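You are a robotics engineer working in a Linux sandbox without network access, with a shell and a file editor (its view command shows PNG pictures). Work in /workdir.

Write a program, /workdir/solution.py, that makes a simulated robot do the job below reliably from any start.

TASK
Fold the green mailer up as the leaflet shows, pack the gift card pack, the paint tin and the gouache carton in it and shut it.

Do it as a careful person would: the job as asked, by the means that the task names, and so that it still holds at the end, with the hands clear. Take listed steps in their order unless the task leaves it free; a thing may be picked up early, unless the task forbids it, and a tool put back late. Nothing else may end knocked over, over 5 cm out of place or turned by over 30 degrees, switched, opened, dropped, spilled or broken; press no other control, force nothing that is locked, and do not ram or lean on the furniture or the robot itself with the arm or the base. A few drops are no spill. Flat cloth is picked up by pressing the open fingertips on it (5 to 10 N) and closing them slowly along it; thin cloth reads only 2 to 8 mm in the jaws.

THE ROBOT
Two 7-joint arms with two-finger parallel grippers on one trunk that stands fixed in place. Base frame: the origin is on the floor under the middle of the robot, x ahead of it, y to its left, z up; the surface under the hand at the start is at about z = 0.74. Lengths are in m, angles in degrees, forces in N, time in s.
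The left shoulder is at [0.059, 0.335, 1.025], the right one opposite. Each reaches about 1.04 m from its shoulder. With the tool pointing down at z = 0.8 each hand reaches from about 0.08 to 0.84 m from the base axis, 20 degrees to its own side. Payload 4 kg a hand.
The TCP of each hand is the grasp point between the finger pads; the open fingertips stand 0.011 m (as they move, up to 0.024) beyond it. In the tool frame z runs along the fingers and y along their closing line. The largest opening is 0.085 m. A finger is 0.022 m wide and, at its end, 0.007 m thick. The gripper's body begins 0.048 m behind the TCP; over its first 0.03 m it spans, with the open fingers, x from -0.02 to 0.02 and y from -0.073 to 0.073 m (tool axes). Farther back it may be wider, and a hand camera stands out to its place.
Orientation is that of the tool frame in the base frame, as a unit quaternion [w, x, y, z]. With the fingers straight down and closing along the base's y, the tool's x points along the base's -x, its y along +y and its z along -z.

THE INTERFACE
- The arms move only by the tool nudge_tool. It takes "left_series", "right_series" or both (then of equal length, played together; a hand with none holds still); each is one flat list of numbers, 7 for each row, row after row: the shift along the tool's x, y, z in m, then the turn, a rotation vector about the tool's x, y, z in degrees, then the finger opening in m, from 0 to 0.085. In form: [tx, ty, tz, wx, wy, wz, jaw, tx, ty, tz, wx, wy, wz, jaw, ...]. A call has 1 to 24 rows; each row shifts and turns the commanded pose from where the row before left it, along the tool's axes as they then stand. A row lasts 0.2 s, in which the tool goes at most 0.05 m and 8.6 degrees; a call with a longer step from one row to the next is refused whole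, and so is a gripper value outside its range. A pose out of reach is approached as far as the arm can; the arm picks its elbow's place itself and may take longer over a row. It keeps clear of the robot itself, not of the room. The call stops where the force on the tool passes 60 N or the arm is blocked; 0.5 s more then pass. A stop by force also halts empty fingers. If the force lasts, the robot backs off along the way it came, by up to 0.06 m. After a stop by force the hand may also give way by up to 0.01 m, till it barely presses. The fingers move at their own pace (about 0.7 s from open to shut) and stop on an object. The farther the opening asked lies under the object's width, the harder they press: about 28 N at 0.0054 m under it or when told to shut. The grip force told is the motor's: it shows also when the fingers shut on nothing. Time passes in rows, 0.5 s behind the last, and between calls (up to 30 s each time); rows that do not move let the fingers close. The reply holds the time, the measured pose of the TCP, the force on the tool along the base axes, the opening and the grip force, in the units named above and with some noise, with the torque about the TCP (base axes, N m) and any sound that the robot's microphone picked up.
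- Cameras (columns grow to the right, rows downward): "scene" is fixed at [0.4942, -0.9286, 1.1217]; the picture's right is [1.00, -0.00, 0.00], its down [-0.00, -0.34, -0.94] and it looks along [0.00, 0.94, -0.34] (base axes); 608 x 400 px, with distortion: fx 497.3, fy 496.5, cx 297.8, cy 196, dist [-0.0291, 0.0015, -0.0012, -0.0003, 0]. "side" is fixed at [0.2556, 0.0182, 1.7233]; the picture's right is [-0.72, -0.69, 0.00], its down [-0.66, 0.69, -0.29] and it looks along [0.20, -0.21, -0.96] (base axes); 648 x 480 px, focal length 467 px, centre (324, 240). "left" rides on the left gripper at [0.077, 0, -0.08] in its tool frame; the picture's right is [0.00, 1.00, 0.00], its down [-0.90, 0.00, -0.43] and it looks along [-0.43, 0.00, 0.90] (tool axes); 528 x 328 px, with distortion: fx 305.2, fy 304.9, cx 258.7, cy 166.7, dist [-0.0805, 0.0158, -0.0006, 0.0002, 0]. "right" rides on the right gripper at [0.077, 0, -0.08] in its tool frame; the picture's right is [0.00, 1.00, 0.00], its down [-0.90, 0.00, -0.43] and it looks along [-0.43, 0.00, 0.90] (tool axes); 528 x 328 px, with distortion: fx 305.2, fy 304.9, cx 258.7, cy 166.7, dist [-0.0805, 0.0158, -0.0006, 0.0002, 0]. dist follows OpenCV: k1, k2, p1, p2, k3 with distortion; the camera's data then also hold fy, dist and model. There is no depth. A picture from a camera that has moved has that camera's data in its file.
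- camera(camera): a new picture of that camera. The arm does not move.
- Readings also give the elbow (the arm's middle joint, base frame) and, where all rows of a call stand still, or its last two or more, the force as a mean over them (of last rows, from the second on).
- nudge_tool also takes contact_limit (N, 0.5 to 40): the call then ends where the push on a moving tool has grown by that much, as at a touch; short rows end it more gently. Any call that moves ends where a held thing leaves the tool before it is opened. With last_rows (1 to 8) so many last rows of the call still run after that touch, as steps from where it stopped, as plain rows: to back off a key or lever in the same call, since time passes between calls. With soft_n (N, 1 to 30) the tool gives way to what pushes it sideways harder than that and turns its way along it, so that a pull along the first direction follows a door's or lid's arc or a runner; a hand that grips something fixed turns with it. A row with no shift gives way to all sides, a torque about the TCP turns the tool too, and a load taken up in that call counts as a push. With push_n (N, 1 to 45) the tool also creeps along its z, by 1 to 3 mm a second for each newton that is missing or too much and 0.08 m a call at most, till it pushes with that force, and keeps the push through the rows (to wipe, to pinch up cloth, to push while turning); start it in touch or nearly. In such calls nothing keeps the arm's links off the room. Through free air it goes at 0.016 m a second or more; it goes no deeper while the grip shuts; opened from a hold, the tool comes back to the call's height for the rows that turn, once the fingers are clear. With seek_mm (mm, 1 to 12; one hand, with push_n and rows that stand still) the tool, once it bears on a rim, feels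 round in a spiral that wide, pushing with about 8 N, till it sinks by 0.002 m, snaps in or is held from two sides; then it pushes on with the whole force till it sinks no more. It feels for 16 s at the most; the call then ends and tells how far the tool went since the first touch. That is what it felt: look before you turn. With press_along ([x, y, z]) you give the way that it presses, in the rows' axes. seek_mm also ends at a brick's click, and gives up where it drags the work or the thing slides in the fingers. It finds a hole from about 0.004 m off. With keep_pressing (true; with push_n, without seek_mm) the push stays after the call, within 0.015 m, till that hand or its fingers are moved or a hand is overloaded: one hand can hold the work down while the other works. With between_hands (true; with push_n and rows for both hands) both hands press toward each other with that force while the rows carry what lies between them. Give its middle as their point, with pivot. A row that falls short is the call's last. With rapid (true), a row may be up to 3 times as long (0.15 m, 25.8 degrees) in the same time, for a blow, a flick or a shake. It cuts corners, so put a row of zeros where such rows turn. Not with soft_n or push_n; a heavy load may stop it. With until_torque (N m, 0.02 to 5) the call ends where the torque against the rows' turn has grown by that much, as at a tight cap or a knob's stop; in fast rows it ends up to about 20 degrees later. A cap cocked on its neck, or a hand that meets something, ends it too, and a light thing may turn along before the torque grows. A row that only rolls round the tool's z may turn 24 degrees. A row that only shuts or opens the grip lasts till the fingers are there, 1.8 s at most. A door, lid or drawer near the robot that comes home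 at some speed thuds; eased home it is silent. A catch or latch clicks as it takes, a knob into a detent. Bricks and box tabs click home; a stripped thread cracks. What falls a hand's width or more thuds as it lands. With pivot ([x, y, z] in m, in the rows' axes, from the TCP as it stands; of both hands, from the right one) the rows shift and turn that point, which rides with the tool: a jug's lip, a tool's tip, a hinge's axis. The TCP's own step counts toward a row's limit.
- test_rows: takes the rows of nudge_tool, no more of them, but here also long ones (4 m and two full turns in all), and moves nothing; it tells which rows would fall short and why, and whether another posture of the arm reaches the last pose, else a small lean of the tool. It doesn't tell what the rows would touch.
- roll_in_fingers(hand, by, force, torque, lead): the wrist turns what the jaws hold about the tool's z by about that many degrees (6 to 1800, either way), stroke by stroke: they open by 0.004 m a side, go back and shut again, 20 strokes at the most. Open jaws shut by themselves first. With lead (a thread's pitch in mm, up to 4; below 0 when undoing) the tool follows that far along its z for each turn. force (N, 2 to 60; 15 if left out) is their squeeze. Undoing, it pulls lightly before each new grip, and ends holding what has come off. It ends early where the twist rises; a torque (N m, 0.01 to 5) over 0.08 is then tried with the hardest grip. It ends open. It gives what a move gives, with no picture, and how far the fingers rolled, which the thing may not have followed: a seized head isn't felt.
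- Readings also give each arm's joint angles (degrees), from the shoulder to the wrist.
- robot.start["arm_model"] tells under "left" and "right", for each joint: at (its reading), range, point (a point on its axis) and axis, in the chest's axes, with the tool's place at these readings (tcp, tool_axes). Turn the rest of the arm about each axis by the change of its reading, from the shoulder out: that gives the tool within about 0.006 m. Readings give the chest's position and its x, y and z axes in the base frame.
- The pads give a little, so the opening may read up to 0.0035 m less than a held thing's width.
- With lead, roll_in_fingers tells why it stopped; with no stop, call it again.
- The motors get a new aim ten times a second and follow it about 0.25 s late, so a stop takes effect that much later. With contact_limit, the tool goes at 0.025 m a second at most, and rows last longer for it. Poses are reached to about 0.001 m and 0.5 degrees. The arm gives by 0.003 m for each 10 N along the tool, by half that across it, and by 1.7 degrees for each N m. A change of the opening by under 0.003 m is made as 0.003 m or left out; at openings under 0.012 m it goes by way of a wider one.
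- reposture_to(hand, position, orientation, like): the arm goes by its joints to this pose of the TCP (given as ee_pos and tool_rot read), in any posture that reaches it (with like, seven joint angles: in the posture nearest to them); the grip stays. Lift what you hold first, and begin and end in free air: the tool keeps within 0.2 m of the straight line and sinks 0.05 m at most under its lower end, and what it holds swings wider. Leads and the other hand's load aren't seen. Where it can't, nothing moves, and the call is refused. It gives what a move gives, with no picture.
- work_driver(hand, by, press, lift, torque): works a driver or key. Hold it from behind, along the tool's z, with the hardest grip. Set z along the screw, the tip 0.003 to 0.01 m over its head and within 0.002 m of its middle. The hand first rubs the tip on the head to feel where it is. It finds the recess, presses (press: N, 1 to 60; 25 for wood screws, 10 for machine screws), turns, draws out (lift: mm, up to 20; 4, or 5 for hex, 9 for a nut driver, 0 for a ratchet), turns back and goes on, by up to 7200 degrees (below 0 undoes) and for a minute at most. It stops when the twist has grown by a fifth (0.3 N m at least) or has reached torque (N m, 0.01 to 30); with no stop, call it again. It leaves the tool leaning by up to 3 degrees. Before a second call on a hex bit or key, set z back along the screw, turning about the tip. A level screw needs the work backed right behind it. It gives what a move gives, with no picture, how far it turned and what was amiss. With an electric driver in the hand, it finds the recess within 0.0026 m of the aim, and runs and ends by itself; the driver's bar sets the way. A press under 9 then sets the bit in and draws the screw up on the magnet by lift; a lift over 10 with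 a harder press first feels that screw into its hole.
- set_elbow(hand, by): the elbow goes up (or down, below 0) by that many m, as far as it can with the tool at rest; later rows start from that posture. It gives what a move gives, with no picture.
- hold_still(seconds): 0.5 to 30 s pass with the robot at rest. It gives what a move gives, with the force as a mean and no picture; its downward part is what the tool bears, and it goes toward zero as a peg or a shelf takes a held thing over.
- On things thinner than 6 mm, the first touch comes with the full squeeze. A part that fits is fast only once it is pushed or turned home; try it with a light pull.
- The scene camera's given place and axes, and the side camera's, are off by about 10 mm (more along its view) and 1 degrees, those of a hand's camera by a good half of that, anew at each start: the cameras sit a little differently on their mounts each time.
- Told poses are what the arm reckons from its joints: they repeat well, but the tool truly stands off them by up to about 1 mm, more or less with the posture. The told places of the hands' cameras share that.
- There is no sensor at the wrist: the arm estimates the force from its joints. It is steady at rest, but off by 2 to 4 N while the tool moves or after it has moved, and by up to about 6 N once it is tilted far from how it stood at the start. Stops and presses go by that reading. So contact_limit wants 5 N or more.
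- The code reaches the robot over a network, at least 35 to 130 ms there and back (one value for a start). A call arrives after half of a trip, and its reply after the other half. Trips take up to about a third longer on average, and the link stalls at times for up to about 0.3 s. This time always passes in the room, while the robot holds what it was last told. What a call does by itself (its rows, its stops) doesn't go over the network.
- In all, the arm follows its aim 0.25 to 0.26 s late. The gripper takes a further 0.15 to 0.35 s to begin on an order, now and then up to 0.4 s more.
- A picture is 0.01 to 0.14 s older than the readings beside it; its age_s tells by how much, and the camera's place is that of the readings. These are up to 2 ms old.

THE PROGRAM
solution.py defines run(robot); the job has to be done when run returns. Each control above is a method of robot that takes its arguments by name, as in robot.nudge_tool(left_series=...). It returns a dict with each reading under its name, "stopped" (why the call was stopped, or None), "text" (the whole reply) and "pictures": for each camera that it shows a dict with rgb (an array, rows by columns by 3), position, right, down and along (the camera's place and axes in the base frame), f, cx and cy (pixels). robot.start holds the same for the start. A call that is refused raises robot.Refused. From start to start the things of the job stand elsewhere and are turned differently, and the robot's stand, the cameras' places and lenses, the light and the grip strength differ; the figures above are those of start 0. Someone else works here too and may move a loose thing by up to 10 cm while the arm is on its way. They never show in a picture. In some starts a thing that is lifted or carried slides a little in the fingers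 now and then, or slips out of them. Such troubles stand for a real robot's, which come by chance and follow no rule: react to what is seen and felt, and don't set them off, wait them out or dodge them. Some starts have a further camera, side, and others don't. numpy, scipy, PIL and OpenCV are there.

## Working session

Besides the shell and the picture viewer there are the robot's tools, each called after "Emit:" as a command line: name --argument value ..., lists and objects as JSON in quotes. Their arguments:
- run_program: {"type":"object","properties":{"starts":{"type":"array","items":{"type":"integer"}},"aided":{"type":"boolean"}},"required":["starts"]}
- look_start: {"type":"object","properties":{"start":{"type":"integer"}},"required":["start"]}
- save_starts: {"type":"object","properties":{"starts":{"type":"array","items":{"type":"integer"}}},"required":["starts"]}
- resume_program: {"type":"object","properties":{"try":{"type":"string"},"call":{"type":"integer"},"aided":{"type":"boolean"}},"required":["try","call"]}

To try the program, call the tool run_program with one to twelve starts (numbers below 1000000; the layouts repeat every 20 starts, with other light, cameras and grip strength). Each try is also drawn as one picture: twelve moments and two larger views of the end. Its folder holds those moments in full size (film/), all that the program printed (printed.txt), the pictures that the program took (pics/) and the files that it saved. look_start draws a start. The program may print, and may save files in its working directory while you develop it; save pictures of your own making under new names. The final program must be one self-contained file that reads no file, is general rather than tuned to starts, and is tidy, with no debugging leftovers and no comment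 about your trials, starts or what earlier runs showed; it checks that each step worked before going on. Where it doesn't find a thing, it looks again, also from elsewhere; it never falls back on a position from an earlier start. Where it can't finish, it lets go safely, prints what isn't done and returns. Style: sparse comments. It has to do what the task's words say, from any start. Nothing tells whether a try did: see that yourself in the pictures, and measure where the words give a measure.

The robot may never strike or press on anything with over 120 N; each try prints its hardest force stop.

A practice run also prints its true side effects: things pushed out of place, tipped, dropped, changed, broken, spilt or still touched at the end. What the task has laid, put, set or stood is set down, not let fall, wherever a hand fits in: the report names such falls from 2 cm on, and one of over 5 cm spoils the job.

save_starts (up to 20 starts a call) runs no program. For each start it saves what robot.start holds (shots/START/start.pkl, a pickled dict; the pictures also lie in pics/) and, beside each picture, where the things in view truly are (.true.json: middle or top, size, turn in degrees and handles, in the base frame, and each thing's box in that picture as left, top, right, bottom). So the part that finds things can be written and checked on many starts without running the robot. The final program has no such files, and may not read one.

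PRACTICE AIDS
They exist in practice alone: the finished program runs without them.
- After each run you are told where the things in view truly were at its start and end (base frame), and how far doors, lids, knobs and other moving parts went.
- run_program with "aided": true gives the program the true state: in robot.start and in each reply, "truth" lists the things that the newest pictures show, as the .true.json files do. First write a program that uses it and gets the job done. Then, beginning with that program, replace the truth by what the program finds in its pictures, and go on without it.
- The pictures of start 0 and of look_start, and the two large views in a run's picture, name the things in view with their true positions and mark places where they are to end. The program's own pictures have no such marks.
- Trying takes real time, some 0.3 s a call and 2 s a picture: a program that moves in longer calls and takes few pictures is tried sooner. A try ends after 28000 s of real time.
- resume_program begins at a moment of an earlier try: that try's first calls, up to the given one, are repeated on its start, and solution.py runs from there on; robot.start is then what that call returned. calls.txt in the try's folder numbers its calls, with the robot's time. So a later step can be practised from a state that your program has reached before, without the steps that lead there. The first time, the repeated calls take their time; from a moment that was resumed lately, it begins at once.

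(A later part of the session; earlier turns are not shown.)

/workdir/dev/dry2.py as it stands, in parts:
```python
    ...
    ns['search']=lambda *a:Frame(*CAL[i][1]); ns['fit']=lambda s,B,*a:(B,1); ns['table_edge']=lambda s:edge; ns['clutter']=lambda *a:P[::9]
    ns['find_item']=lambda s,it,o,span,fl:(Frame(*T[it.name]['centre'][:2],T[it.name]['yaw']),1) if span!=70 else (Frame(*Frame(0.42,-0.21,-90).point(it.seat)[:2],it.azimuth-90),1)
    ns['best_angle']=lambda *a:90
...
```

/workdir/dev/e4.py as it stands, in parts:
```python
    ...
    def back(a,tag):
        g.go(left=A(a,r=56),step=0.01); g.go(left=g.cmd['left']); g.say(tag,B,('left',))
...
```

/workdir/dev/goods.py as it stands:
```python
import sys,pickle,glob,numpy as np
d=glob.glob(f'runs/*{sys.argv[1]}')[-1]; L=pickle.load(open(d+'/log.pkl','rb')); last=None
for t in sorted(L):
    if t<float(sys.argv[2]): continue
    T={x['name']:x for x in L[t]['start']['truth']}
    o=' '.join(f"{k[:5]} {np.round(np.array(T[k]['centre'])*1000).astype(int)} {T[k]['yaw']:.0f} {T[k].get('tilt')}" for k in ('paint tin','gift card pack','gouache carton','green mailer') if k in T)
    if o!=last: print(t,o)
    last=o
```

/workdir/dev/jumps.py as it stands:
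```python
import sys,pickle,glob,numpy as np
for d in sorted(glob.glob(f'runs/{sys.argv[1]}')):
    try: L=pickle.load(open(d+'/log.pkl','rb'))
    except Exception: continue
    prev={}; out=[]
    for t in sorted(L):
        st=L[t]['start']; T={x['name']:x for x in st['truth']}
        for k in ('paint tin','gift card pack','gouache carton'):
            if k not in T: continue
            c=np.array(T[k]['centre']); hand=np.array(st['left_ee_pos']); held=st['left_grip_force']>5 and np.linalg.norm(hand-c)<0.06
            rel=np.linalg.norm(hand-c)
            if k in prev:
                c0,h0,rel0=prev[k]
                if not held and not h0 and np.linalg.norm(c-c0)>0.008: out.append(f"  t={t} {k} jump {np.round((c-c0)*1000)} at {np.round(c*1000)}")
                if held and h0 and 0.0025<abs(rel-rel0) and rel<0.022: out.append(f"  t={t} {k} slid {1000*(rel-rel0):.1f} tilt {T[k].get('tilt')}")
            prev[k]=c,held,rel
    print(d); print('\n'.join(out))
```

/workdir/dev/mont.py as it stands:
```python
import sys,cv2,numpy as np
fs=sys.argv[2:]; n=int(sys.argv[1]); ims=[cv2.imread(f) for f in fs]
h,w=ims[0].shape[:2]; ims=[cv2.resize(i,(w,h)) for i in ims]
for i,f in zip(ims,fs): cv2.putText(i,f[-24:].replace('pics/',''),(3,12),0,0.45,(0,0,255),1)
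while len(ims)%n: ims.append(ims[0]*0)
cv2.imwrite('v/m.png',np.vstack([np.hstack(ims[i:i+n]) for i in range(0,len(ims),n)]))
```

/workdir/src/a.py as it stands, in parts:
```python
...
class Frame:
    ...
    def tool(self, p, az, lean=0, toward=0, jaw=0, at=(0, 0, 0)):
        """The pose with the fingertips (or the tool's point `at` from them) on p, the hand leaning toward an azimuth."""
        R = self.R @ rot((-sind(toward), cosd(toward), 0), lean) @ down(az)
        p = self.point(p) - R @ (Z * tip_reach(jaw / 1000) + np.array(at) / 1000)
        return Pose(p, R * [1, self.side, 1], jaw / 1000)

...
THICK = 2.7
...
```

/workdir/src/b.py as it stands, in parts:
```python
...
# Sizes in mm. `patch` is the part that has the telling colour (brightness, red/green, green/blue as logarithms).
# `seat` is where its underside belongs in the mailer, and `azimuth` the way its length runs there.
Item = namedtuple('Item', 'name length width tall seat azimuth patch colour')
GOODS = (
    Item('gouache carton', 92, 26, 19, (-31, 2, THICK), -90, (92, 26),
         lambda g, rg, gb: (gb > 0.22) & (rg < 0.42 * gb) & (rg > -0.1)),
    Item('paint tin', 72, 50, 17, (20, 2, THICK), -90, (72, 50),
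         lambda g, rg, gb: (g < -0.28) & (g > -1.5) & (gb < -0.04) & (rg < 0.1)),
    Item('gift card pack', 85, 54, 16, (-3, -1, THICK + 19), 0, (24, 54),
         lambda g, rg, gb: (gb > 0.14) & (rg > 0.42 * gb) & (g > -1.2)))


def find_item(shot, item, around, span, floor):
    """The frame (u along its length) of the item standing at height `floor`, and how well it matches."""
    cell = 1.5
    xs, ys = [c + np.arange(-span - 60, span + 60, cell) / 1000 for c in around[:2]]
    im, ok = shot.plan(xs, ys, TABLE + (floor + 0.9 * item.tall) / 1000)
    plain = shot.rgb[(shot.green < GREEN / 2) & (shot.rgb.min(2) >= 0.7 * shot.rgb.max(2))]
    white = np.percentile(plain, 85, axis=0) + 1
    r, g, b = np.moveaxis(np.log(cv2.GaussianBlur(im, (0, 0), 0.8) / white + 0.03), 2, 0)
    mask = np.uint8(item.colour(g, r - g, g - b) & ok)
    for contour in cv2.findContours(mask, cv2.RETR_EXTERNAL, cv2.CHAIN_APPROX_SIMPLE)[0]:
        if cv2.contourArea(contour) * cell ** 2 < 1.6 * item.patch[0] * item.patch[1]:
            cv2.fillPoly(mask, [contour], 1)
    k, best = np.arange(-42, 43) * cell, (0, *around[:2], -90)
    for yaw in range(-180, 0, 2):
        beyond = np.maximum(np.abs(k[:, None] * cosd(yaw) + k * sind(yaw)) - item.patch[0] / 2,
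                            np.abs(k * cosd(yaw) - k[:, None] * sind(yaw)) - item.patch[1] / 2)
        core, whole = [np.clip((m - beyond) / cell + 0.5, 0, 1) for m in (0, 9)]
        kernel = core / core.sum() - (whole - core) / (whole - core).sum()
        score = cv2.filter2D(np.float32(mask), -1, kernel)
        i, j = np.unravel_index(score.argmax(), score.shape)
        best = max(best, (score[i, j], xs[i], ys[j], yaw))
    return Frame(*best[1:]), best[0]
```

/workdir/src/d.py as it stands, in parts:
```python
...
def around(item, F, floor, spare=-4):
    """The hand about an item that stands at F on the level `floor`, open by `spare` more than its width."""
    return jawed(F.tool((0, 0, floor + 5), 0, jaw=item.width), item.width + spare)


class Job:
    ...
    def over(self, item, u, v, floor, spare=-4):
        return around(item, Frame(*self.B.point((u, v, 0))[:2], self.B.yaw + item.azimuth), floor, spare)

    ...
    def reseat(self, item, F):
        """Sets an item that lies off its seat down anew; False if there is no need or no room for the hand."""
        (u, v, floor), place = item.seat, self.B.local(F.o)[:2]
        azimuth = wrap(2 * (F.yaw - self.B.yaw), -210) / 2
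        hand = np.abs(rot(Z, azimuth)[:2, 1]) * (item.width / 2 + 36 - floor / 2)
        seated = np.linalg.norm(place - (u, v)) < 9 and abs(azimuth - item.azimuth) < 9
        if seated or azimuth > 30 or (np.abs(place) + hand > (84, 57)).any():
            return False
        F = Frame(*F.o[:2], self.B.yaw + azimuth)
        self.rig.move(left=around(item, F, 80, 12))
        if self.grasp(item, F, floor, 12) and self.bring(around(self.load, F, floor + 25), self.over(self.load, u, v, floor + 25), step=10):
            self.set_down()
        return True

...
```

```bash
cd /workdir; mkdir -p src_058 && cp src/*.py src_058/; for s in 32 33 34 35; do echo == $s; grep -E "ANGLE|PROUD|ITEM|NOTE|FIT (shut|sight)" runs/058_start$s/trace.txt | grep -v click | cut -c1-170; done; python3 dev/jumps.py '058*'; grep -E "pick|grasp|set_down|look_in|reseat|bring_over|pack" runs/058_start32/trace.txt | grep -v -E "ITEM|FIT" | cut -c1-200 | head -50
```

```text
== 32
 FIT sight:562 share 0.79 shift [2.1 -0.8] -0.2 truth-fit [-1.7 -0.4] 0.5
 FIT sight:562 share 0.73 shift [-1.1 1.6] 0.7 truth-fit [0.1 -0.1] 0.3
 ANGLE raise_back:711 90
 ANGLE lid_parts:893 50
 ANGLE lid_parts:893 105
 ANGLE lid_parts:893 105
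 ITEM seek:934 gouache carton match 0.94 at [0.493 0.154] -96 truth-fit [-1. -0.1 13. ] -1 tilt 0
 ITEM pick:970 gouache carton match 0.91 at [0.493 0.154] -96 truth-fit [-1. -0.1 13. ] -1 tilt 0
 ITEM pick:970 gouache carton match 0.93 at [0.492 0.152] -96 truth-fit [-2.6 1.2 13. ] -1 tilt 0
 ITEM look_in:1023 gouache carton match 0.81 at [0.426 -0.178] -178 truth-fit [2.5 -0.1 12. ] -2 tilt 0
 ITEM seek:934 paint tin match 0.94 at [0.325 0.18 ] -96 truth-fit [-1.2 -3.1 12. ] 0 tilt 0
 ITEM pick:970 paint tin match 0.93 at [0.32 0.178] -96 truth-fit [-3.1 1.2 12. ] 0 tilt 0
 ITEM pick:970 paint tin match 0.87 at [0.32 0.178] -96 truth-fit [-3.1 1.2 12. ] 0 tilt 0
 ITEM look_in:1023 paint tin match 0.95 at [0.426 -0.232] -180 truth-fit [0.5 0. 11. ] 1 tilt 0
 ITEM seek:934 gift card pack match 0.89 at [0.412 0.166] -100 truth-fit [-0.8 -1.2 12. ] -1 tilt 0
 ITEM pick:970 gift card pack match 0.92 at [0.411 0.166] -100 truth-fit [-1.1 0.3 12. ] -1 tilt 0
 ITEM pick:970 gift card pack match 0.92 at [0.411 0.166] -100 truth-fit [-1.1 0.3 12. ] -1 tilt 0
 ITEM look_in:1023 gift card pack match 0.82 at [0.42 -0.208] -88 truth-fit [-2. 0.6 29. ] -2 tilt 2
 NOTE 271 ['stopped in row 1 (right hand): the held thing left the tool; the commanded pose is now the measured one']
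 PROUD -0.9
 FIT sight:562 share 0.92 shift [-3.7 2.3] 0.8 truth-fit [1.7 -0.4] -0.8
== 33
 FIT sight:562 share 0.91 shift [0.2 -0.1] 0.0 truth-fit [-1.2 0.4] 0.4
 FIT sight:562 share 0.87 shift [-3.9 1. ] -2.3 truth-fit [-0.1 0.9] 0.3
 ANGLE raise_back:711 90
 NOTE 124 ['stopped in row 3 (left hand): the held thing left the tool; the commanded pose is now the measured one']
 ANGLE lid_parts:893 50
 ANGLE lid_parts:893 100
 ANGLE lid_parts:893 100
 ITEM seek:934 gouache carton match 0.92 at [0.475 0.15 ] -82 truth-fit [0.6 0.9 13. ] 0 tilt 0
 ITEM pick:970 gouache carton match 0.88 at [0.475 0.151] -82 truth-fit [2.1 0.7 13. ] 0 tilt 0
 ITEM pick:970 gouache carton match 0.86 at [0.475 0.151] -82 truth-fit [2.1 0.7 13. ] 0 tilt 0
 ITEM look_in:1023 gouache carton match 0.79 at [0.425 -0.178] -2 truth-fit [-5. -0.2 12. ] 2 tilt 0
 ITEM seek:934 paint tin match 0.80 at [0.306 0.13 ] -82 truth-fit [-0.2 -1.5 12. ] 1 tilt 0
 ITEM pick:970 paint tin match 0.91 at [0.302 0.13 ] -80 truth-fit [0.3 1.5 12. ] -1 tilt 0
 ITEM pick:970 paint tin match 0.88 at [0.302 0.13 ] -80 truth-fit [0.3 1.5 12. ] -1 tilt 0
 ITEM look_in:1023 paint tin match 0.84 at [0.422 -0.23 ] -180 truth-fit [2. -0.5 11. ] 0 tilt 0
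 ITEM seek:934 gift card pack match 0.92 at [0.392 0.14 ] -86 truth-fit [0.5 0.5 12. ] 0 tilt 0
 ITEM pick:970 gift card pack match 0.93 at [0.392 0.142] -86 truth-fit [2. 0.4 12. ] 0 tilt 0
 ITEM pick:970 gift card pack match 0.93 at [0.392 0.142] -86 truth-fit [2. 0.4 12. ] 0 tilt 0
 ITEM look_in:1023 gift card pack match 0.82 at [0.422 -0.208] -92 truth-fit [1. 0. 29.] 2 tilt 2
 NOTE 274 ['stopped in row 3 (right hand): the held thing left the tool; the commanded pose is now the measured one']
 PROUD -1.6
 FIT sight:562 share 0.92 shift [-4.9 3.4] 0.8 truth-fit [1.9 0.6] 0.2
== 34
 FIT sight:562 share 0.85 shift [0. -0.4] -0.1 truth-fit [-0.2 0.3] 0.5
 FIT sight:562 share 0.82 shift [-4.7 6.8] -3.5 truth-fit [0.7 -0.7] 0.5
 FIT sight:562 share 0.81 shift [-1.2 2.5] -1.1 truth-fit [0.2 -0.4] 0.1
 ANGLE raise_back:711 90
 NOTE 129 ['stopped in row 3 (left hand): the held thing left the tool; the commanded pose is now the measured one']
 ANGLE lid_parts:893 50
 ANGLE lid_parts:893 105
 ANGLE lid_parts:893 105
 ITEM seek:934 gouache carton match 0.76 at [0.589 0.194] -84 truth-fit [-0.5 0.1 13. ] 1 tilt 0
 ITEM pick:970 gouache carton match 0.88 at [0.59 0.194] -82 truth-fit [-0.7 -1.4 13. ] -1 tilt 0
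 ITEM pick:970 gouache carton match 0.86 at [0.59 0.196] -82 truth-fit [0.8 -1.6 13. ] -1 tilt 0
 ITEM look_in:1023 gouache carton match 0.78 at [0.426 -0.178] -2 truth-fit [-3.5 -1.1 12. ] 2 tilt 0
 ITEM seek:934 paint tin match 0.81 at [0.418 0.178] -82 truth-fit [-1.1 -0.9 12. ] 0 tilt 0
 ITEM pick:970 paint tin match 0.92 at [0.418 0.178] -82 truth-fit [-1.1 -0.9 12. ] 0 tilt 0
 ITEM pick:970 paint tin match 0.90 at [0.418 0.178] -82 truth-fit [-1.1 -0.9 12. ] 0 tilt 0
 ITEM look_in:1023 paint tin match 0.95 at [0.424 -0.232] -180 truth-fit [0.5 1. 11. ] 1 tilt 0
 ITEM seek:934 gift card pack match 0.84 at [0.508 0.187] -86 truth-fit [-0.1 -1. 12. ] -1 tilt 0
 ITEM pick:970 gift card pack match 0.92 at [0.508 0.188] -86 truth-fit [1.4 -1.1 12. ] -1 tilt 0
 ITEM pick:970 gift card pack match 0.94 at [0.508 0.188] -88 truth-fit [1.5 -1.1 12. ] 1 tilt 0
 ITEM look_in:1023 gift card pack match 0.20 at [0.29 -0.158] -4 truth-fit [135.3 -42.2 29. ] -86 tilt 2
 NOTE 280 ['stopped in row 1 (right hand): the held thing left the tool; the commanded pose is now the measured one']
 PROUD -1.1
 FIT sight:562 share 0.95 shift [0.1 2. ] 0.3 truth-fit [0.9 -0. ] -0.3
== 35
 FIT sight:562 share 0.90 shift [-0.1 0.2] 0.1 truth-fit [0.8 1.4] -0.3
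 FIT sight:562 share 0.87 shift [5.6 4.4] -0.4 truth-fit [-0.7 1.4] -0.6
 ANGLE raise_back:711 90
 NOTE 117 ['stopped in row 3 (left hand): the held thing left the tool; the commanded pose is now the measured one']
 NOTE 120 ['stopped in row 3 (left hand): the held thing left the tool; the commanded pose is now the measured one']
 ANGLE lid_parts:893 55
 ANGLE lid_parts:893 100
 ANGLE lid_parts:893 100
 ITEM seek:934 gouache carton match 0.86 at [0.559 0.284] -88 truth-fit [-1.4 2.1 13. ] -1 tilt 0
 ITEM pick:970 gouache carton match 0.87 at [0.56 0.286] -88 truth-fit [0. 0.5 13. ] -1 tilt 0
 ITEM pick:970 gouache carton match 0.86 at [0.559 0.288] -88 truth-fit [1.6 1.9 13. ] -1 tilt 0
 ITEM look_in:1023 gouache carton match 0.80 at [0.425 -0.178] -178 truth-fit [4. -1.1 12. ] -2 tilt 0
 ITEM seek:934 paint tin match 0.77 at [0.386 0.283] -88 truth-fit [-4.9 1.7 12. ] 0 tilt 0
 ITEM pick:970 paint tin match 0.91 at [0.386 0.288] -88 truth-fit [-0.4 1.5 12. ] 0 tilt 0
 ITEM pick:970 paint tin match 0.85 at [0.386 0.288] -88 truth-fit [-0.4 1.5 12. ] 0 tilt 0
 ITEM look_in:1023 paint tin match 0.94 at [0.422 -0.23 ] -180 truth-fit [0. 0.5 11. ] 0 tilt 0
 ITEM seek:934 gift card pack match 0.82 at [0.477 0.288] -94 truth-fit [0.4 1.5 12. ] 1 tilt 0
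 ITEM pick:970 gift card pack match 0.93 at [0.477 0.288] -92 truth-fit [0.4 1.5 12. ] -1 tilt 0
 ITEM pick:970 gift card pack match 0.91 at [0.477 0.288] -92 truth-fit [0.4 1.5 12. ] -1 tilt 0
 ITEM look_in:1023 gift card pack match 0.91 at [0.419 -0.206] -92 truth-fit [1.4 2.1 29. ] 1 tilt 2
 NOTE 270 ['stopped in row 1 (right hand): the held thing left the tool; the commanded pose is now the measured one']
 PROUD -1.2
 FIT sight:562 share 0.94 shift [-5.2 2.7] 0.6 truth-fit [1.2 0.3] -0.6
runs/058_start32

runs/058_start33

runs/058_start34

runs/058_start35

[198] t=422.7 pick:969 | l [-363 73 113] w=50.0 goua [-365 73 13] -7 0 pain [-391 -98 12] -6 0 gift [-377 -9 12] -11 0
[200] t=424.0 pick:969 | l [-364 74 44] w=50.0 goua [-365 73 13] -7 0 pain [-391 -98 12] -6 0 gift [-377 -9 12] -11 0
[202] t=426.4 grasp:951 | l [-364 73 12] w=50.0 goua [-365 73 13] -7 0 pain [-391 -98 12] -6 0 gift [-377 -9 12] -11 0
[203] t=428.2 grasp:954 | l [-364 73 9] w=25.6 goua [-365 73 13] -6 0 pain [-391 -98 12] -6 0 gift [-377 -9 12] -11 0
[204] t=429.2 bring_over:994 | l [-364 73 45] w=25.6 goua [-365 73 49] -6 0 pain [-391 -98 12] -6 0 gift [-377 -9 12] -11 0
[205] t=431.9 bring_over:994 | l [-189 -54 51] w=25.6 goua [-190 -54 55] -90 0 pain [-391 -98 12] -6 0 gift [-377 -9 12] -11 0
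[207] t=434.3 bring_over:997 | l [-31 3 85] w=25.6 goua [-31 3 89] -90 0 pain [-391 -98 12] -6 0 gift [-377 -9 12] -11 0
[209] t=437.4 set_down:1010 | l [-31 3 26] w=25.6 goua [-31 4 30] -90 0 pain [-391 -98 12] -6 0 gift [-377 -9 12] -11 0
[210] t=439.6 set_down:1011 | l [-30 3 8] e=[1 1 4] F=[0 2 6] w=25.6 goua [-31 4 12] -90 0 pain [-391 -98 12] -6 0 gift [-377 -9 12] -11 0
[211] t=441.7 set_down:1012 | l [-30 3 9] e=[1 1 4] w=33.3 goua [-32 4 12] -90 0 pain [-391 -98 12] -6 0 gift [-377 -9 12] -11 0
[212] t=442.7 look_in:1020 | l [-31 3 77] w=33.3 goua [-32 4 12] -90 0 pain [-391 -98 12] -6 0 gift [-377 -9 12] -11 0
[213] t=443.9 look_in:1022 | l [-30 -29 106] w=33.3 goua [-32 4 12] -90 0 pain [-391 -98 12] -6 0 gift [-377 -9 12] -11 0
[215] t=445.9 pack:1048 | l [-190 -55 106] w=33.3 goua [-32 4 12] -90 0 pain [-391 -98 12] -6 0 gift [-377 -9 12] -11 0
[219] t=454.7 pick:969 | l [-389 -95 116] w=73.9 goua [-32 4 12] -90 0 pain [-391 -98 12] -6 0 gift [-377 -9 12] -11 0
[221] t=456.1 pick:969 | l [-387 -100 46] w=73.9 goua [-32 4 12] -90 0 pain [-391 -98 12] -6 0 gift [-377 -9 12] -11 0
[223] t=458.4 grasp:951 | l [-388 -100 15] w=73.9 goua [-32 4 12] -90 0 pain [-391 -98 12] -6 0 gift [-377 -9 12] -11 0
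[224] t=460.0 grasp:954 | l [-388 -100 9] w=50.0 goua [-32 4 12] -90 0 pain [-391 -100 12] -6 0 gift [-377 -9 12] -11 0
[225] t=460.8 bring_over:994 | l [-387 -100 44] w=50.0 goua [-32 4 12] -90 0 pain [-391 -100 48] -6 0 gift [-377 -9 12] -11 0
[226] t=463.6 bring_over:994 | l [-190 -55 50] w=50.0 goua [-32 4 12] -90 0 pain [-190 -52 53] -90 0 gift [-377 -9 12] -11 0
[228] t=466.3 bring_over:997 | l [20 3 84] w=50.0 goua [-32 4 12] -90 0 pain [20 6 88] -90 0 gift [-377 -9 12] -11 0
[230] t=469.4 set_down:1010 | l [20 3 25] w=50.0 goua [-32 4 12] -90 0 pain [20 6 29] -90 0 gift [-377 -9 12] -11 0
[231] t=471.4 set_down:1011 | l [21 3 8] e=[1 1 3] w=50.0 goua [-32 4 12] -90 0 pain [20 6 11] -90 0 gift [-377 -9 12] -11 0
[232] t=473.4 set_down:1012 | l [21 3 9] e=[1 1 3] w=57.2 goua [-36 4 12] -89 0 pain [22 6 11] -89 0 gift [-377 -9 12] -11 0
[233] t=474.4 look_in:1020 | l [20 2 81] w=57.2 goua [-36 4 12] -89 0 pain [22 6 11] -89 0 gift [-377 -9 12] -11 0
[234] t=475.6 look_in:1022 | l [20 -29 107] w=57.2 goua [-36 4 12] -89 0 pain [22 6 11] -89 0 gift [-377 -9 12] -11 0
[236] t=477.9 pack:1048 | l [-190 -55 107] w=57.2 goua [-36 4 12] -89 0 pain [22 6 11] -89 0 gift [-377 -9 12] -11 0
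[240] t=485.0 pick:969 | l [-376 -8 117] w=78.5 goua [-36 4 12] -89 0 pain [22 6 11] -89 0 gift [-377 -9 12] -11 0
[242] t=486.3 pick:969 | l [-376 -10 46] w=78.5 goua [-36 4 12] -89 0 pain [22 6 11] -89 0 gift [-377 -9 12] -11 0
[244] t=488.7 grasp:951 | l [-376 -9 16] w=78.5 goua [-36 4 12] -89 0 pain [22 6 11] -89 0 gift [-377 -9 12] -11 0
[245] t=490.5 grasp:954 | l [-376 -9 9] w=54.0 goua [-36 4 12] -89 0 pain [22 6 11] -89 0 gift [-377 -9 12] -10 0
[246] t=491.4 bring_over:994 | l [-376 -9 44] w=54.0 goua [-36 4 12] -89 0 pain [22 6 11] -89 0 gift [-377 -9 47] -10 0
[247] t=493.1 bring_over:994 | l [-189 -55 49] w=54.0 goua [-36 4 12] -89 0 pain [22 6 11] -89 0 gift [-191 -55 52] 0 0
[249] t=495.7 bring_over:997 | l [-3 0 85] w=54.0 goua [-36 4 12] -89 0 pain [22 6 11] -89 0 gift [-4 0 87] 0 0
[251] t=498.2 set_down:1010 | l [-3 0 44] w=54.0 goua [-36 4 12] -89 0 pain [22 6 11] -89 0 gift [-4 0 47] 0 0
[252] t=500.5 set_down:1011 | l [-2 0 27] e=[1 1 3] F=[0 1 6] w=54.0 goua [-36 4 12] -89 0 pain [22 6 11] -89 0 gift [-4 0 30] 0 0
[253] t=502.3 set_down:1012 | l [-2 0 29] e=[1 1 4] w=61.2 goua [-36 5 12] -89 0 pain [22 7 11] -90 0 gift [-4 1 29] 0 2
[254] t=503.3 look_in:1020 | l [-3 -1 82] w=61.2 goua [-36 5 12] -89 0 pain [22 7 11] -90 0 gift [-4 1 29] 0 2
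[255] t=504.3 look_in:1022 | l [-2 -29 107] w=61.2 goua [-36 5 12] -89 0 pain [22 7 11] -90 0 gift [-4 1 29] 0 2
[257] t=506.4 pack:1048 | l [-190 -55 107] w=61.2 goua [-36 5 12] -89 0 pain [22 7 11] -90 0 gift [-4 1 29] 0 2
```

View /workdir/runs/058_start32/film.png

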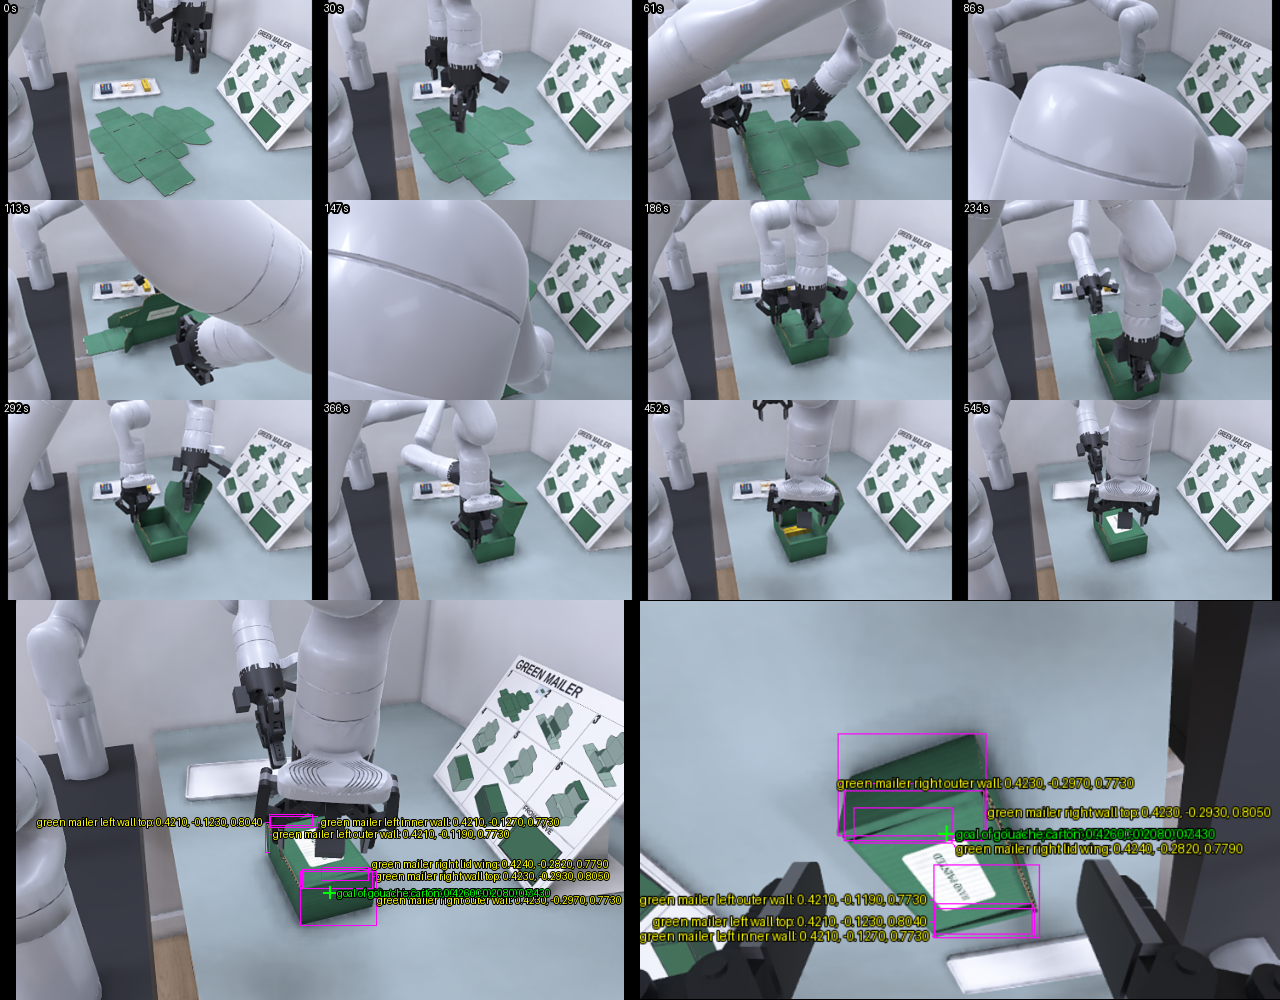

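```bash
cd /workdir && ls runs/058_start34/pics/*left.png | tail -8; python3 dev/mont.py 3 $(ls runs/058_start34/pics/*left.png | tail -9 | sed -n '1p;5p;9p') $(ls runs/058_start35/pics/*left.png | tail -9 | sed -n '1p;5p;9p'); cat dev/shot.py
```

```text
runs/058_start34/pics/268_left.png
runs/058_start34/pics/270_left.png
runs/058_start34/pics/272_left.png
runs/058_start34/pics/286_left.png
runs/058_start34/pics/290_left.png
runs/058_start34/pics/292_left.png
runs/058_start34/pics/294_left.png
runs/058_start34/pics/308_left.png
import json,glob,pickle,numpy as np,cv2
exec(open('/workdir/src/a.py').read()+open('/workdir/src/b.py').read())
def load(f):
    d=json.load(open(f.replace('.png','.json'))); d=d.get('camera',d) if isinstance(d.get('camera'),dict) else d
    d['rgb']=cv2.imread(f)[...,::-1]
    run=f[:f.index('/pics')]; L=pickle.load(open(run+'/log.pkl','rb')); st=L[max(L)]['state']
    return Shot(d,np.array(st['mounts']['left' if 'left' in f else 'right']))
```

View /workdir/v/m.png

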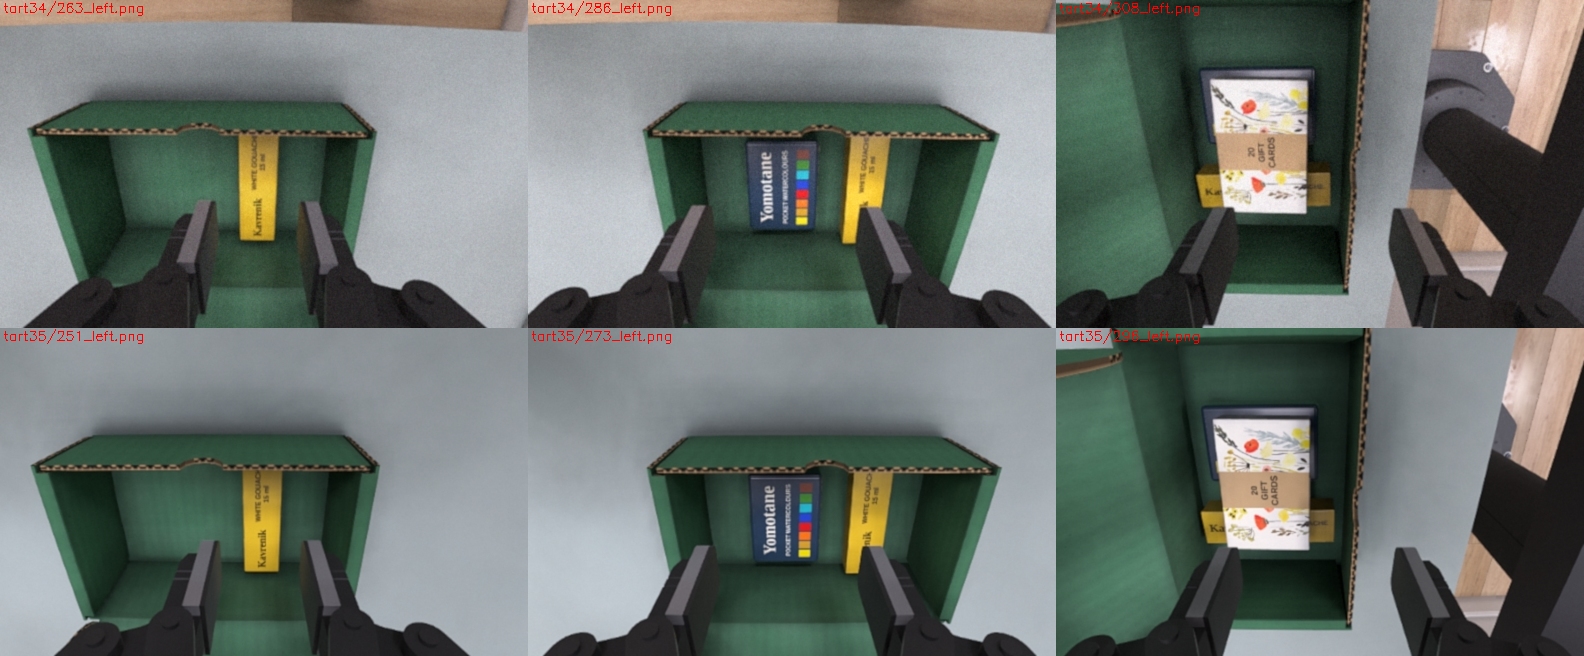

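```bash
cd /workdir && ls runs/054_start27/ | head -20; grep -n "Item('" -A1 runs/054_start27/solution.py 2>/dev/null | head; python3 dev/goods.py 054_start27 440 | tail -40 | cut -c1-200
```

```text
calls.txt
film
film.png
log.pkl
pics
printed.txt
solution.py
trace.txt
338:    Item('paint tin', 72, 50, 17, -90, 3, (72, 50), lambda g, rg, gb: (g < -0.28) & (g > -1.5) & (gb < -0.04) & (rg < 0.1)),
339:    Item('gift card pack', 85, 54, 16, 0, -2, (24, 54), lambda g, rg, gb: (gb > 0.14) & (rg > 0.42 * gb) & (g > -1.2)),
340:    Item('gouache carton', 92, 26, 19, 0, 0, (92, 26), lambda g, rg, gb: (gb > 0.22) & (rg < 0.42 * gb) & (rg > -0.1)))
341-
442.6 paint [ 423 -210  751] 180 0 gift  [ 418 -212  773] -90 2 gouac [525 147 753] -79 0 green [ 419 -208  741] -90 0
444.4 paint [ 423 -210  751] 180 0 gift  [ 418 -213  768] -90 1 gouac [525 147 753] -79 0 green [ 419 -208  741] -90 0
445.9 paint [ 423 -210  751] 180 0 gift  [ 417 -213  768] -90 0 gouac [525 147 753] -79 0 green [ 419 -208  741] -90 0
461.9 paint [ 423 -210  751] 180 0 gift  [ 417 -213  768] -90 0 gouac [524 146 753] -77 0 green [ 419 -208  741] -90 0
463.4 paint [ 423 -210  751] 180 0 gift  [ 417 -213  768] -90 0 gouac [524 146 787] -77 0 green [ 419 -208  741] -90 0
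465.1 paint [ 423 -210  751] 180 0 gift  [ 417 -213  768] -90 0 gouac [365 -20 792] -89 0 green [ 419 -208  741] -90 0
467.7 paint [ 423 -210  751] 180 0 gift  [ 417 -213  768] -90 0 gouac [ 420 -211  826] -90 0 green [ 419 -208  741] -90 0
470.4 paint [ 423 -210  751] 180 0 gift  [ 417 -213  768] -90 0 gouac [ 420 -211  793] -90 0 green [ 419 -208  741] -90 0
472.6 paint [ 423 -210  751] 180 0 gift  [ 417 -213  768] -90 0 gouac [ 421 -211  786] -90 0 green [ 419 -208  741] -90 0
474.0 paint [ 423 -210  751] 180 0 gift  [ 417 -213  768] -90 0 gouac [ 421 -211  785] -90 0 green [ 419 -208  741] -90 0
501.4 paint [ 423 -210  751] 180 0 gift  [ 417 -213  768] -90 0 gouac [ 420 -211  785] -90 0 green [ 418 -209  741] -90 0
503.1 paint [ 423 -210  751] 180 0 gift  [ 417 -213  768] -90 0 gouac [ 420 -211  785] -90 0 green [ 419 -209  741] -90 0
504.0 paint [ 423 -210  751] 180 0 gift  [ 417 -213  768] -90 0 gouac [ 421 -212  785] -90 0 green [ 419 -209  741] -90 0
505.4 paint [ 423 -210  751] 180 0 gift  [ 418 -179  768] -88 0 gouac [ 424 -240  776] -92 32 green [ 419 -209  741] -90 0
506.3 paint [ 423 -210  751] 180 0 gift  [ 418 -179  768] -88 0 gouac [ 424 -241  775] -91 31 green [ 419 -209  741] -90 0
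507.2 paint [ 423 -210  751] 180 0 gift  [ 418 -179  768] -88 0 gouac [ 424 -242  775] -91 30 green [ 419 -209  741] -90 0
508.2 paint [ 423 -210  751] 180 0 gift  [ 418 -178  768] -88 0 gouac [ 424 -242  774] -91 30 green [ 419 -209  741] -90 0
511.1 paint [ 423 -210  751] 180 0 gift  [ 418 -177  768] -88 0 gouac [ 424 -242  774] -91 29 green [ 419 -209  741] -90 0
514.4 paint [ 423 -206  751] -180 0 gift  [ 418 -172  768] -88 0 gouac [ 424 -238  774] -91 29 green [ 418 -205  741] -90 0
```

```bash
cd /workdir && grep -E "t=(49[6-9]|50[0-9]|51)" runs/054_start27/trace.txt | cut -c1-220; echo; grep -E "close_lid" runs/058_start32/trace.txt | cut -c1-200; ls dev; grep -n "prof\|width\|spread" dev/dry.py | head -20
```

```text
[33] t=51.2 raise_front:601 | l [-62 -34 60] w=70.5 | r e=[-1 1 5] F=[0 3 11] w=0.0 | box -1,2,-0 fw=73
[265] t=497.0 shut:987 | l e=[0 0 6] F=[-3 0 13] w=20.8 | r [-1 -18 112] w=45.5 | box -2,-1,0 llw=98 l=45 rlw=97 tf=102
[266] t=498.2 shut:987 | l e=[0 0 6] F=[-3 0 13] w=20.8 | r [-1 -17 99] e=[-1 -3 1] w=46.0 | box -2,-1,0 llw=98 l=52 rlw=97 tf=113
[267] t=500.0 shut:987 | l e=[0 0 6] F=[-3 0 13] w=20.8 | r [-1 -19 91] w=44.7 | box -2,-1,0 llw=98 l=56 rlw=97 tf=116
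[268] t=501.4 shut:987 | l e=[0 0 7] w=20.0 | r [-2 -22 87] w=45.2 | box -1,-2,0 llw=98 l=60 rlw=97 tf=115
[269] t=502.4 shut:987 | l [-94 -10 58] e=[0 0 6] F=[-5 -2 14] w=20.8 | r [-1 -22 87] w=45.5 | box -1,-2,0 llw=98 l=60 rlw=97 tf=114
[270] t=503.1 shut:987 | l e=[0 0 6] F=[-5 -2 14] w=20.8 | r [-1 -26 82] F=[-1 -1 5] w=45.5 | box -1,-1,0 llw=98 l=67 rlw=97 tf=110
[271] t=504.0 shut:987 | l e=[0 0 6] F=[-3 -1 13] w=20.8 | r [-1 -28 78] F=[-1 -3 7] w=45.5 | box -1,-1,0 llw=98 l=73 rlw=97 tf=105
[272] t=505.4 shut:988 | l e=[0 1 6] F=[-3 -1 14] w=20.8 | r [0 -38 73] w=62.5 | box -1,-1,0 llw=93 l=78 rlw=90 tf=100
[273] t=506.3 shut:990 | l e=[1 1 6] F=[-2 -2 14] w=20.8 | r [0 -39 70] F=[1 0 7] w=62.8 | box -1,-1,0 llw=93 l=84 rlw=89 tf=96
[274] t=507.2 shut:990 | l e=[1 1 6] F=[-3 -1 13] w=20.8 | r [0 -38 68] e=[0 2 4] F=[2 2 11] w=63.5 | box -1,-1,0 llw=92 l=85 rlw=88 tf=94
[275] t=508.2 shut:990 | l e=[1 1 6] F=[-3 -1 14] w=20.8 | r [0 -34 65] e=[0 5 6] F=[3 5 15] w=64.8 | box -1,-1,0 llw=91 l=86 rlw=88 tf=93
[276] t=511.1 shut:991 | l e=[1 1 6] F=[-3 -1 14] w=20.8 | r [0 -35 64] e=[0 4 6] F=[3 4 14] w=64.5 | box -1,-1,0 llw=89 l=87 rlw=88 tf=92
[277] t=513.0 shut:992 | l e=[1 1 6] F=[-3 -1 14] w=20.8 | r [0 -40 112] w=62.0 | box -1,-1,0 llw=89 l=87 rlw=88 tf=92
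[278] t=514.4 shut:994 | l [-156 -10 130] w=20.0 | box -5,-2,0 llw=89 l=87 rlw=88 tf=92
[279] t=516.1 shut:995 | r [151 -44 174] w=85.0 | box -5,-2,0 llw=89 rlw=88

[263] t=515.2 close_lid:1090 | l e=[1 1 6] F=[0 1 12] w=21.3 | r [150 69 236] w=45.2 | box 2,2,0 llw=97 l=-30 rlw=96 tf=50
[264] t=517.2 close_lid:1091 | l e=[1 1 6] F=[0 1 12] w=21.3 | r [0 128 191] w=45.2 | box 2,2,0 llw=97 l=-30 rlw=96 tf=50
[266] t=524.6 close_lid:1092 | l e=[1 1 6] F=[0 2 11] w=21.3 | r [0 -11 134] w=45.6 | box 2,2,0 llw=97 l=34 rlw=96 tf=87
[267] t=526.0 close_lid:1095 | l e=[1 1 6] F=[0 2 11] w=21.3 | r [0 -16 112] w=45.6 | box 2,2,0 llw=97 l=44 rlw=96 tf=100
[268] t=527.2 close_lid:1095 | l e=[1 1 6] F=[0 1 10] w=21.3 | r [1 -15 101] e=[1 -1 3] F=[2 -4 7] w=46.7 | box 2,3,0 llw=97 l=51 rlw=96 tf=108
[269] t=528.2 close_lid:1095 | l e=[1 1 6] F=[0 1 10] w=21.3 | r [0 -18 92] F=[0 -2 5] w=47.1 | box 2,3,0 llw=97 l=58 rlw=96 tf=108
[270] t=529.2 close_lid:1095 | l e=[1 1 6] F=[-1 1 11] w=21.3 | r [1 -21 87] F=[0 -1 6] w=47.1 | box 2,3,0 llw=97 l=62 rlw=96 tf=107
[271] t=530.7 close_lid:1095 | l e=[1 1 6] w=20.3 | r [1 -24 82] w=45.2 | box 2,3,0 llw=97 l=68 rlw=96 tf=104
[272] t=531.7 close_lid:1095 | l [-93 -9 58] e=[1 1 6] F=[-2 4 10] w=21.3 | r [0 -24 82] w=45.6 | box 2,3,0 llw=97 l=68 rlw=96 tf=104
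[273] t=532.5 close_lid:1095 | l e=[1 1 6] F=[-2 4 10] w=21.3 | r [0 -27 78] w=45.6 | box 2,3,0 llw=97 l=74 rlw=96 tf=102
[274] t=533.9 close_lid:1096 | l e=[2 1 6] F=[-2 3 11] w=21.3 | r [1 -38 74] w=62.3 | box 2,3,0 llw=97 l=78 rlw=96 tf=100
[275] t=534.9 close_lid:1098 | l e=[2 1 6] F=[-2 4 10] w=21.3 | r [-1 -41 68] w=61.9 | box 2,3,0 llw=97 l=86 rlw=96 tf=94
[276] t=535.9 close_lid:1098 | l e=[2 1 6] F=[-2 4 11] w=21.3 | r [0 -41 64] w=61.9 | box 2,3,0 llw=97 l=91 rlw=96 tf=89
[277] t=536.9 close_lid:1098 | l e=[2 1 6] F=[-2 4 10] w=21.3 | r [0 -38 62] e=[0 2 3] F=[-1 2 6] w=63.3 | box 2,3,0 llw=97 l=92 rlw=96 tf=88
[278] t=539.9 close_lid:1099 | l e=[2 1 6] F=[-2 4 10] w=21.3 | r [0 -38 62] e=[0 1 3] F=[-1 2 6] w=62.9 | box 2,3,0 llw=97 l=92 rlw=96 tf=88
[279] t=541.9 close_lid:1101 | l e=[2 1 6] F=[-2 3 10] w=21.3 | r [1 -40 113] w=61.9 | box 2,3,0 llw=97 l=92 rlw=96 tf=88
ang.py
data.py
dry.py
dry2.py
e0.py
e1.py
e10.py
e11.py
e12.py
e13.py
e14.py
e15.py
e16.py
e17.py
e18.py
e2.py
e20.py
e21.py
e3.py
e4.py
e5.py
e6.py
e7.py
e8.py
e9.py
f1.py
goods.py
it.py
jumps.py
lib0.py
lib1.py
mont.py
ob.py
pole.py
shot.py
t1.py
t2.py
t3.py
t4.py
t5.py
t6.py
vis.py
viz.py
29:            q=start[h+'_tool_rot']; s.P[h]=[np.array(start[h+'_ee_pos'],float),Rot.from_quat([*q[1:],q[0]]).as_matrix(),start[h+'_grip_width']]
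34:            q=Rot.from_matrix(R).as_quat(); r[h+'_ee_pos']=p.copy(); r[h+'_tool_rot']=[q[3],*q[:3]]; r[h+'_grip_width']=j
```

```bash
cd /workdir && python3 - <<'E'
s=open('src/b.py').read()
old=s[s.index("GOODS = ("):s.index("def find_item")]
new='''GOODS = (
    Item('gift card pack', 85, 54, 16, (20, 2, THICK), (24, 54),
         lambda g, rg, gb: (gb > 0.14) & (rg > 0.42 * gb) & (g > -1.2)),
    Item('paint tin', 72, 50, 17, (29, 2, THICK + 16), (72, 50),
         lambda g, rg, gb: (g < -0.28) & (g > -1.5) & (gb < -0.04) & (rg < 0.1)),
    Item('gouache carton', 92, 26, 19, (-34, 2, THICK), (92, 26),
         lambda g, rg, gb: (gb > 0.22) & (rg < 0.42 * gb) & (rg > -0.1)))


'''
s=s.replace(old,new).replace("seat azimuth patch","seat patch").replace("# `seat` is where its underside belongs in the mailer, and `azimuth` the way its length runs there.","# `seat` is where its underside belongs in the mailer, with its length running from front to back.")
open('src/b.py','w').write(s)
s=open('src/d.py').read()
s=s.replace("self.B.yaw + item.azimuth), floor, spare)","self.B.yaw - 90), floor, spare)").replace("abs(azimuth - item.azimuth) < 9","abs(azimuth + 90) < 9")
s=s.replace("F.tool((0, 0, floor + 5), 0, jaw=item.width)","F.tool((0, 0, floor + item.tall - 11), 0, jaw=item.width)")
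open('src/d.py','w').write(s)
s=open('dev/dry2.py').read().replace("it.azimuth-90","-180"); open('dev/dry2.py','w').write(s)
E
python3 dev/dry2.py 0 2>&1 | tail -3; ./mk.py dbg -r 055_start29 391.4 pack_all; cat tr.sh
```

```text
DRY 117 swing_panel 826 g.move(**{hand: [moved(drawn(fork(0, 70), 100), Z * 25), dra {'right q6': 110.408}
233 calls 462 s
The mailer is folded, packed and shut.
try 055_start29 call 193 391.4
#!/bin/bash
d=$(ls -d runs/*${1} | tail -1); echo $d; cut -c1-${2:-220} $d/trace.txt
```

Emit:
resume_program --try "055_start29" --call 193 --aided true

```text
start 29: the program ran to its end; ended at 527 s after 91 calls; force stops 0; side effects: none; picture: runs/059_start29/film.png
truly, at the start (base frame, m): green mailer middle [0.4, -0.213, 0.741], turned -118.0 degrees; gift card pack middle [0.437, 0.161, 0.752], turned -78.0 degrees; green mailer inside top [0.404, -0.215, 0.743], turned -118.0 degrees; paint tin middle [0.35, 0.14, 0.752], turned -73.0 degrees; gouache carton middle [0.518, 0.181, 0.753], turned -74.0 degrees; goods tray middle [0.433, 0.16, 0.745], turned -76.0 degrees; green mailer back wall middle [0.476, -0.254, 0.741], turned to -0.0 degrees (shut 90.0, open 0.0); green mailer left back ear middle [0.526, -0.157, 0.741], turned to 0.0 degrees (shut 90.0, open 0.0); green mailer lid middle [0.55, -0.293, 0.741], turned to -0.0 degrees (shut 90.0, open 0.0); green mailer left lid wing middle [0.597, -0.205, 0.741], turned to 0.0 degrees (shut 90.0, open 0.0); green mailer left outer wall middle [0.457, -0.108, 0.741], turned to -0.0 degrees (shut 90.0, open 0.0); green mailer right back ear middle [0.424, -0.349, 0.741], turned to 0.0 degrees (shut 90.0, open 0.0); green mailer right lid wing middle [0.503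, -0.382, 0.741], turned to 0.0 degrees (shut 90.0, open 0.0); green mailer left inner wall middle [0.489, -0.047, 0.741], turned to 0.0 degrees (shut 90.0, open 0.0); green mailer left wall top middle [0.473, -0.077, 0.741], turned to 0.0 degrees (shut 90.0, open 0.0); green mailer tuck flap middle [0.621, -0.331, 0.741], turned to -0.0 degrees (shut 90.0, open 0.0)
truly, at the end (base frame, m): green mailer middle [0.42, -0.204, 0.741], turned -90.0 degrees; gift card pack middle [0.421, -0.224, 0.751], turned -179.0 degrees; green mailer inside top [0.424, -0.204, 0.743], turned -90.0 degrees; paint tin middle [0.423, -0.232, 0.767], turned -180.0 degrees; gouache carton middle [0.42, -0.168, 0.752], turned -180.0 degrees; green mailer left wall top middle [0.419, -0.118, 0.804], turned to 90.6 degrees (shut 90.0, open 0.0); green mailer left outer wall middle [0.419, -0.115, 0.773], turned to 89.6 degrees (shut 90.0, open 0.0); green mailer left lid wing middle [0.42, -0.129, 0.779], turned to 96.8 degrees (shut 90.0, open 0.0); green mailer left inner wall middle [0.419, -0.122, 0.773], turned to 88.7 degrees (shut 90.0, open 0.0); green mailer right wall top middle [0.42, -0.289, 0.805], turned to 89.5 degrees (shut 90.0, open 0.0); green mailer right outer wall middle [0.42, -0.292, 0.773], turned to 89.6 degrees (shut 90.0, open 0.0); green mailer right lid wing middle [0.421, -0.278, 0.779], turned to 97.4 degrees (shut 90.0, open 0.0); green mailer right inner wall middle [0.42, -0.285, 0.774], turned to 89.8 degrees (shut 90.0, open 0.0); green mailer lid middle [0.42, -0.204, 0.802], turned to 91.4 degrees (shut 90.0, open 0.0); green mailer tuck flap middle [0.368, -0.204, 0.772], turned to 88.2 degrees (shut 90.0, open 0.0); green mailer front wall middle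 [0.365, -0.204, 0.773], turned to 89.2 degrees (shut 90.0, open 0.0)
truly, parts that move: green mailer back wall turns from 90 (shut) to 0 (open) degrees: -0 at the start, -0 to 91.2 on the way, 91.1 at the end; green mailer left back ear turns from 90 (shut) to 0 (open) degrees: 0 at the start, 0 to 90.1 on the way, 89.5 at the end; green mailer lid turns from 90 (shut) to 0 (open) degrees: -0 at the start, -29.2 to 91.4 on the way, 91.4 at the end; green mailer left lid wing turns from 90 (shut) to 0 (open) degrees: 0 at the start, 0 to 97.1 on the way, 96.8 at the end; green mailer left outer wall turns from 90 (shut) to 0 (open) degrees: -0 at the start, -0 to 90.4 on the way, 89.6 at the end; green mailer right back ear turns from 90 (shut) to 0 (open) degrees: 0 at the start, 0 to 0 on the way, 0 at the end; green mailer right lid wing turns from 90 (shut) to 0 (open) degrees: 0 at the start, 0 to 97.5 on the way, 97.4 at the end; green mailer left inner wall turns from 90 (shut) to 0 (open) degrees: 0 at the start, 0 to 88.8 on the way, 88.7 at the end
The mailer is folded, packed and shut.
END | box -6,0,0 llw=97 l=91 rlw=97 tf=88 gift [14 1 11] -89 0 pain [22 3 27] -90 0 goua [-42 0 12] -90 0
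```

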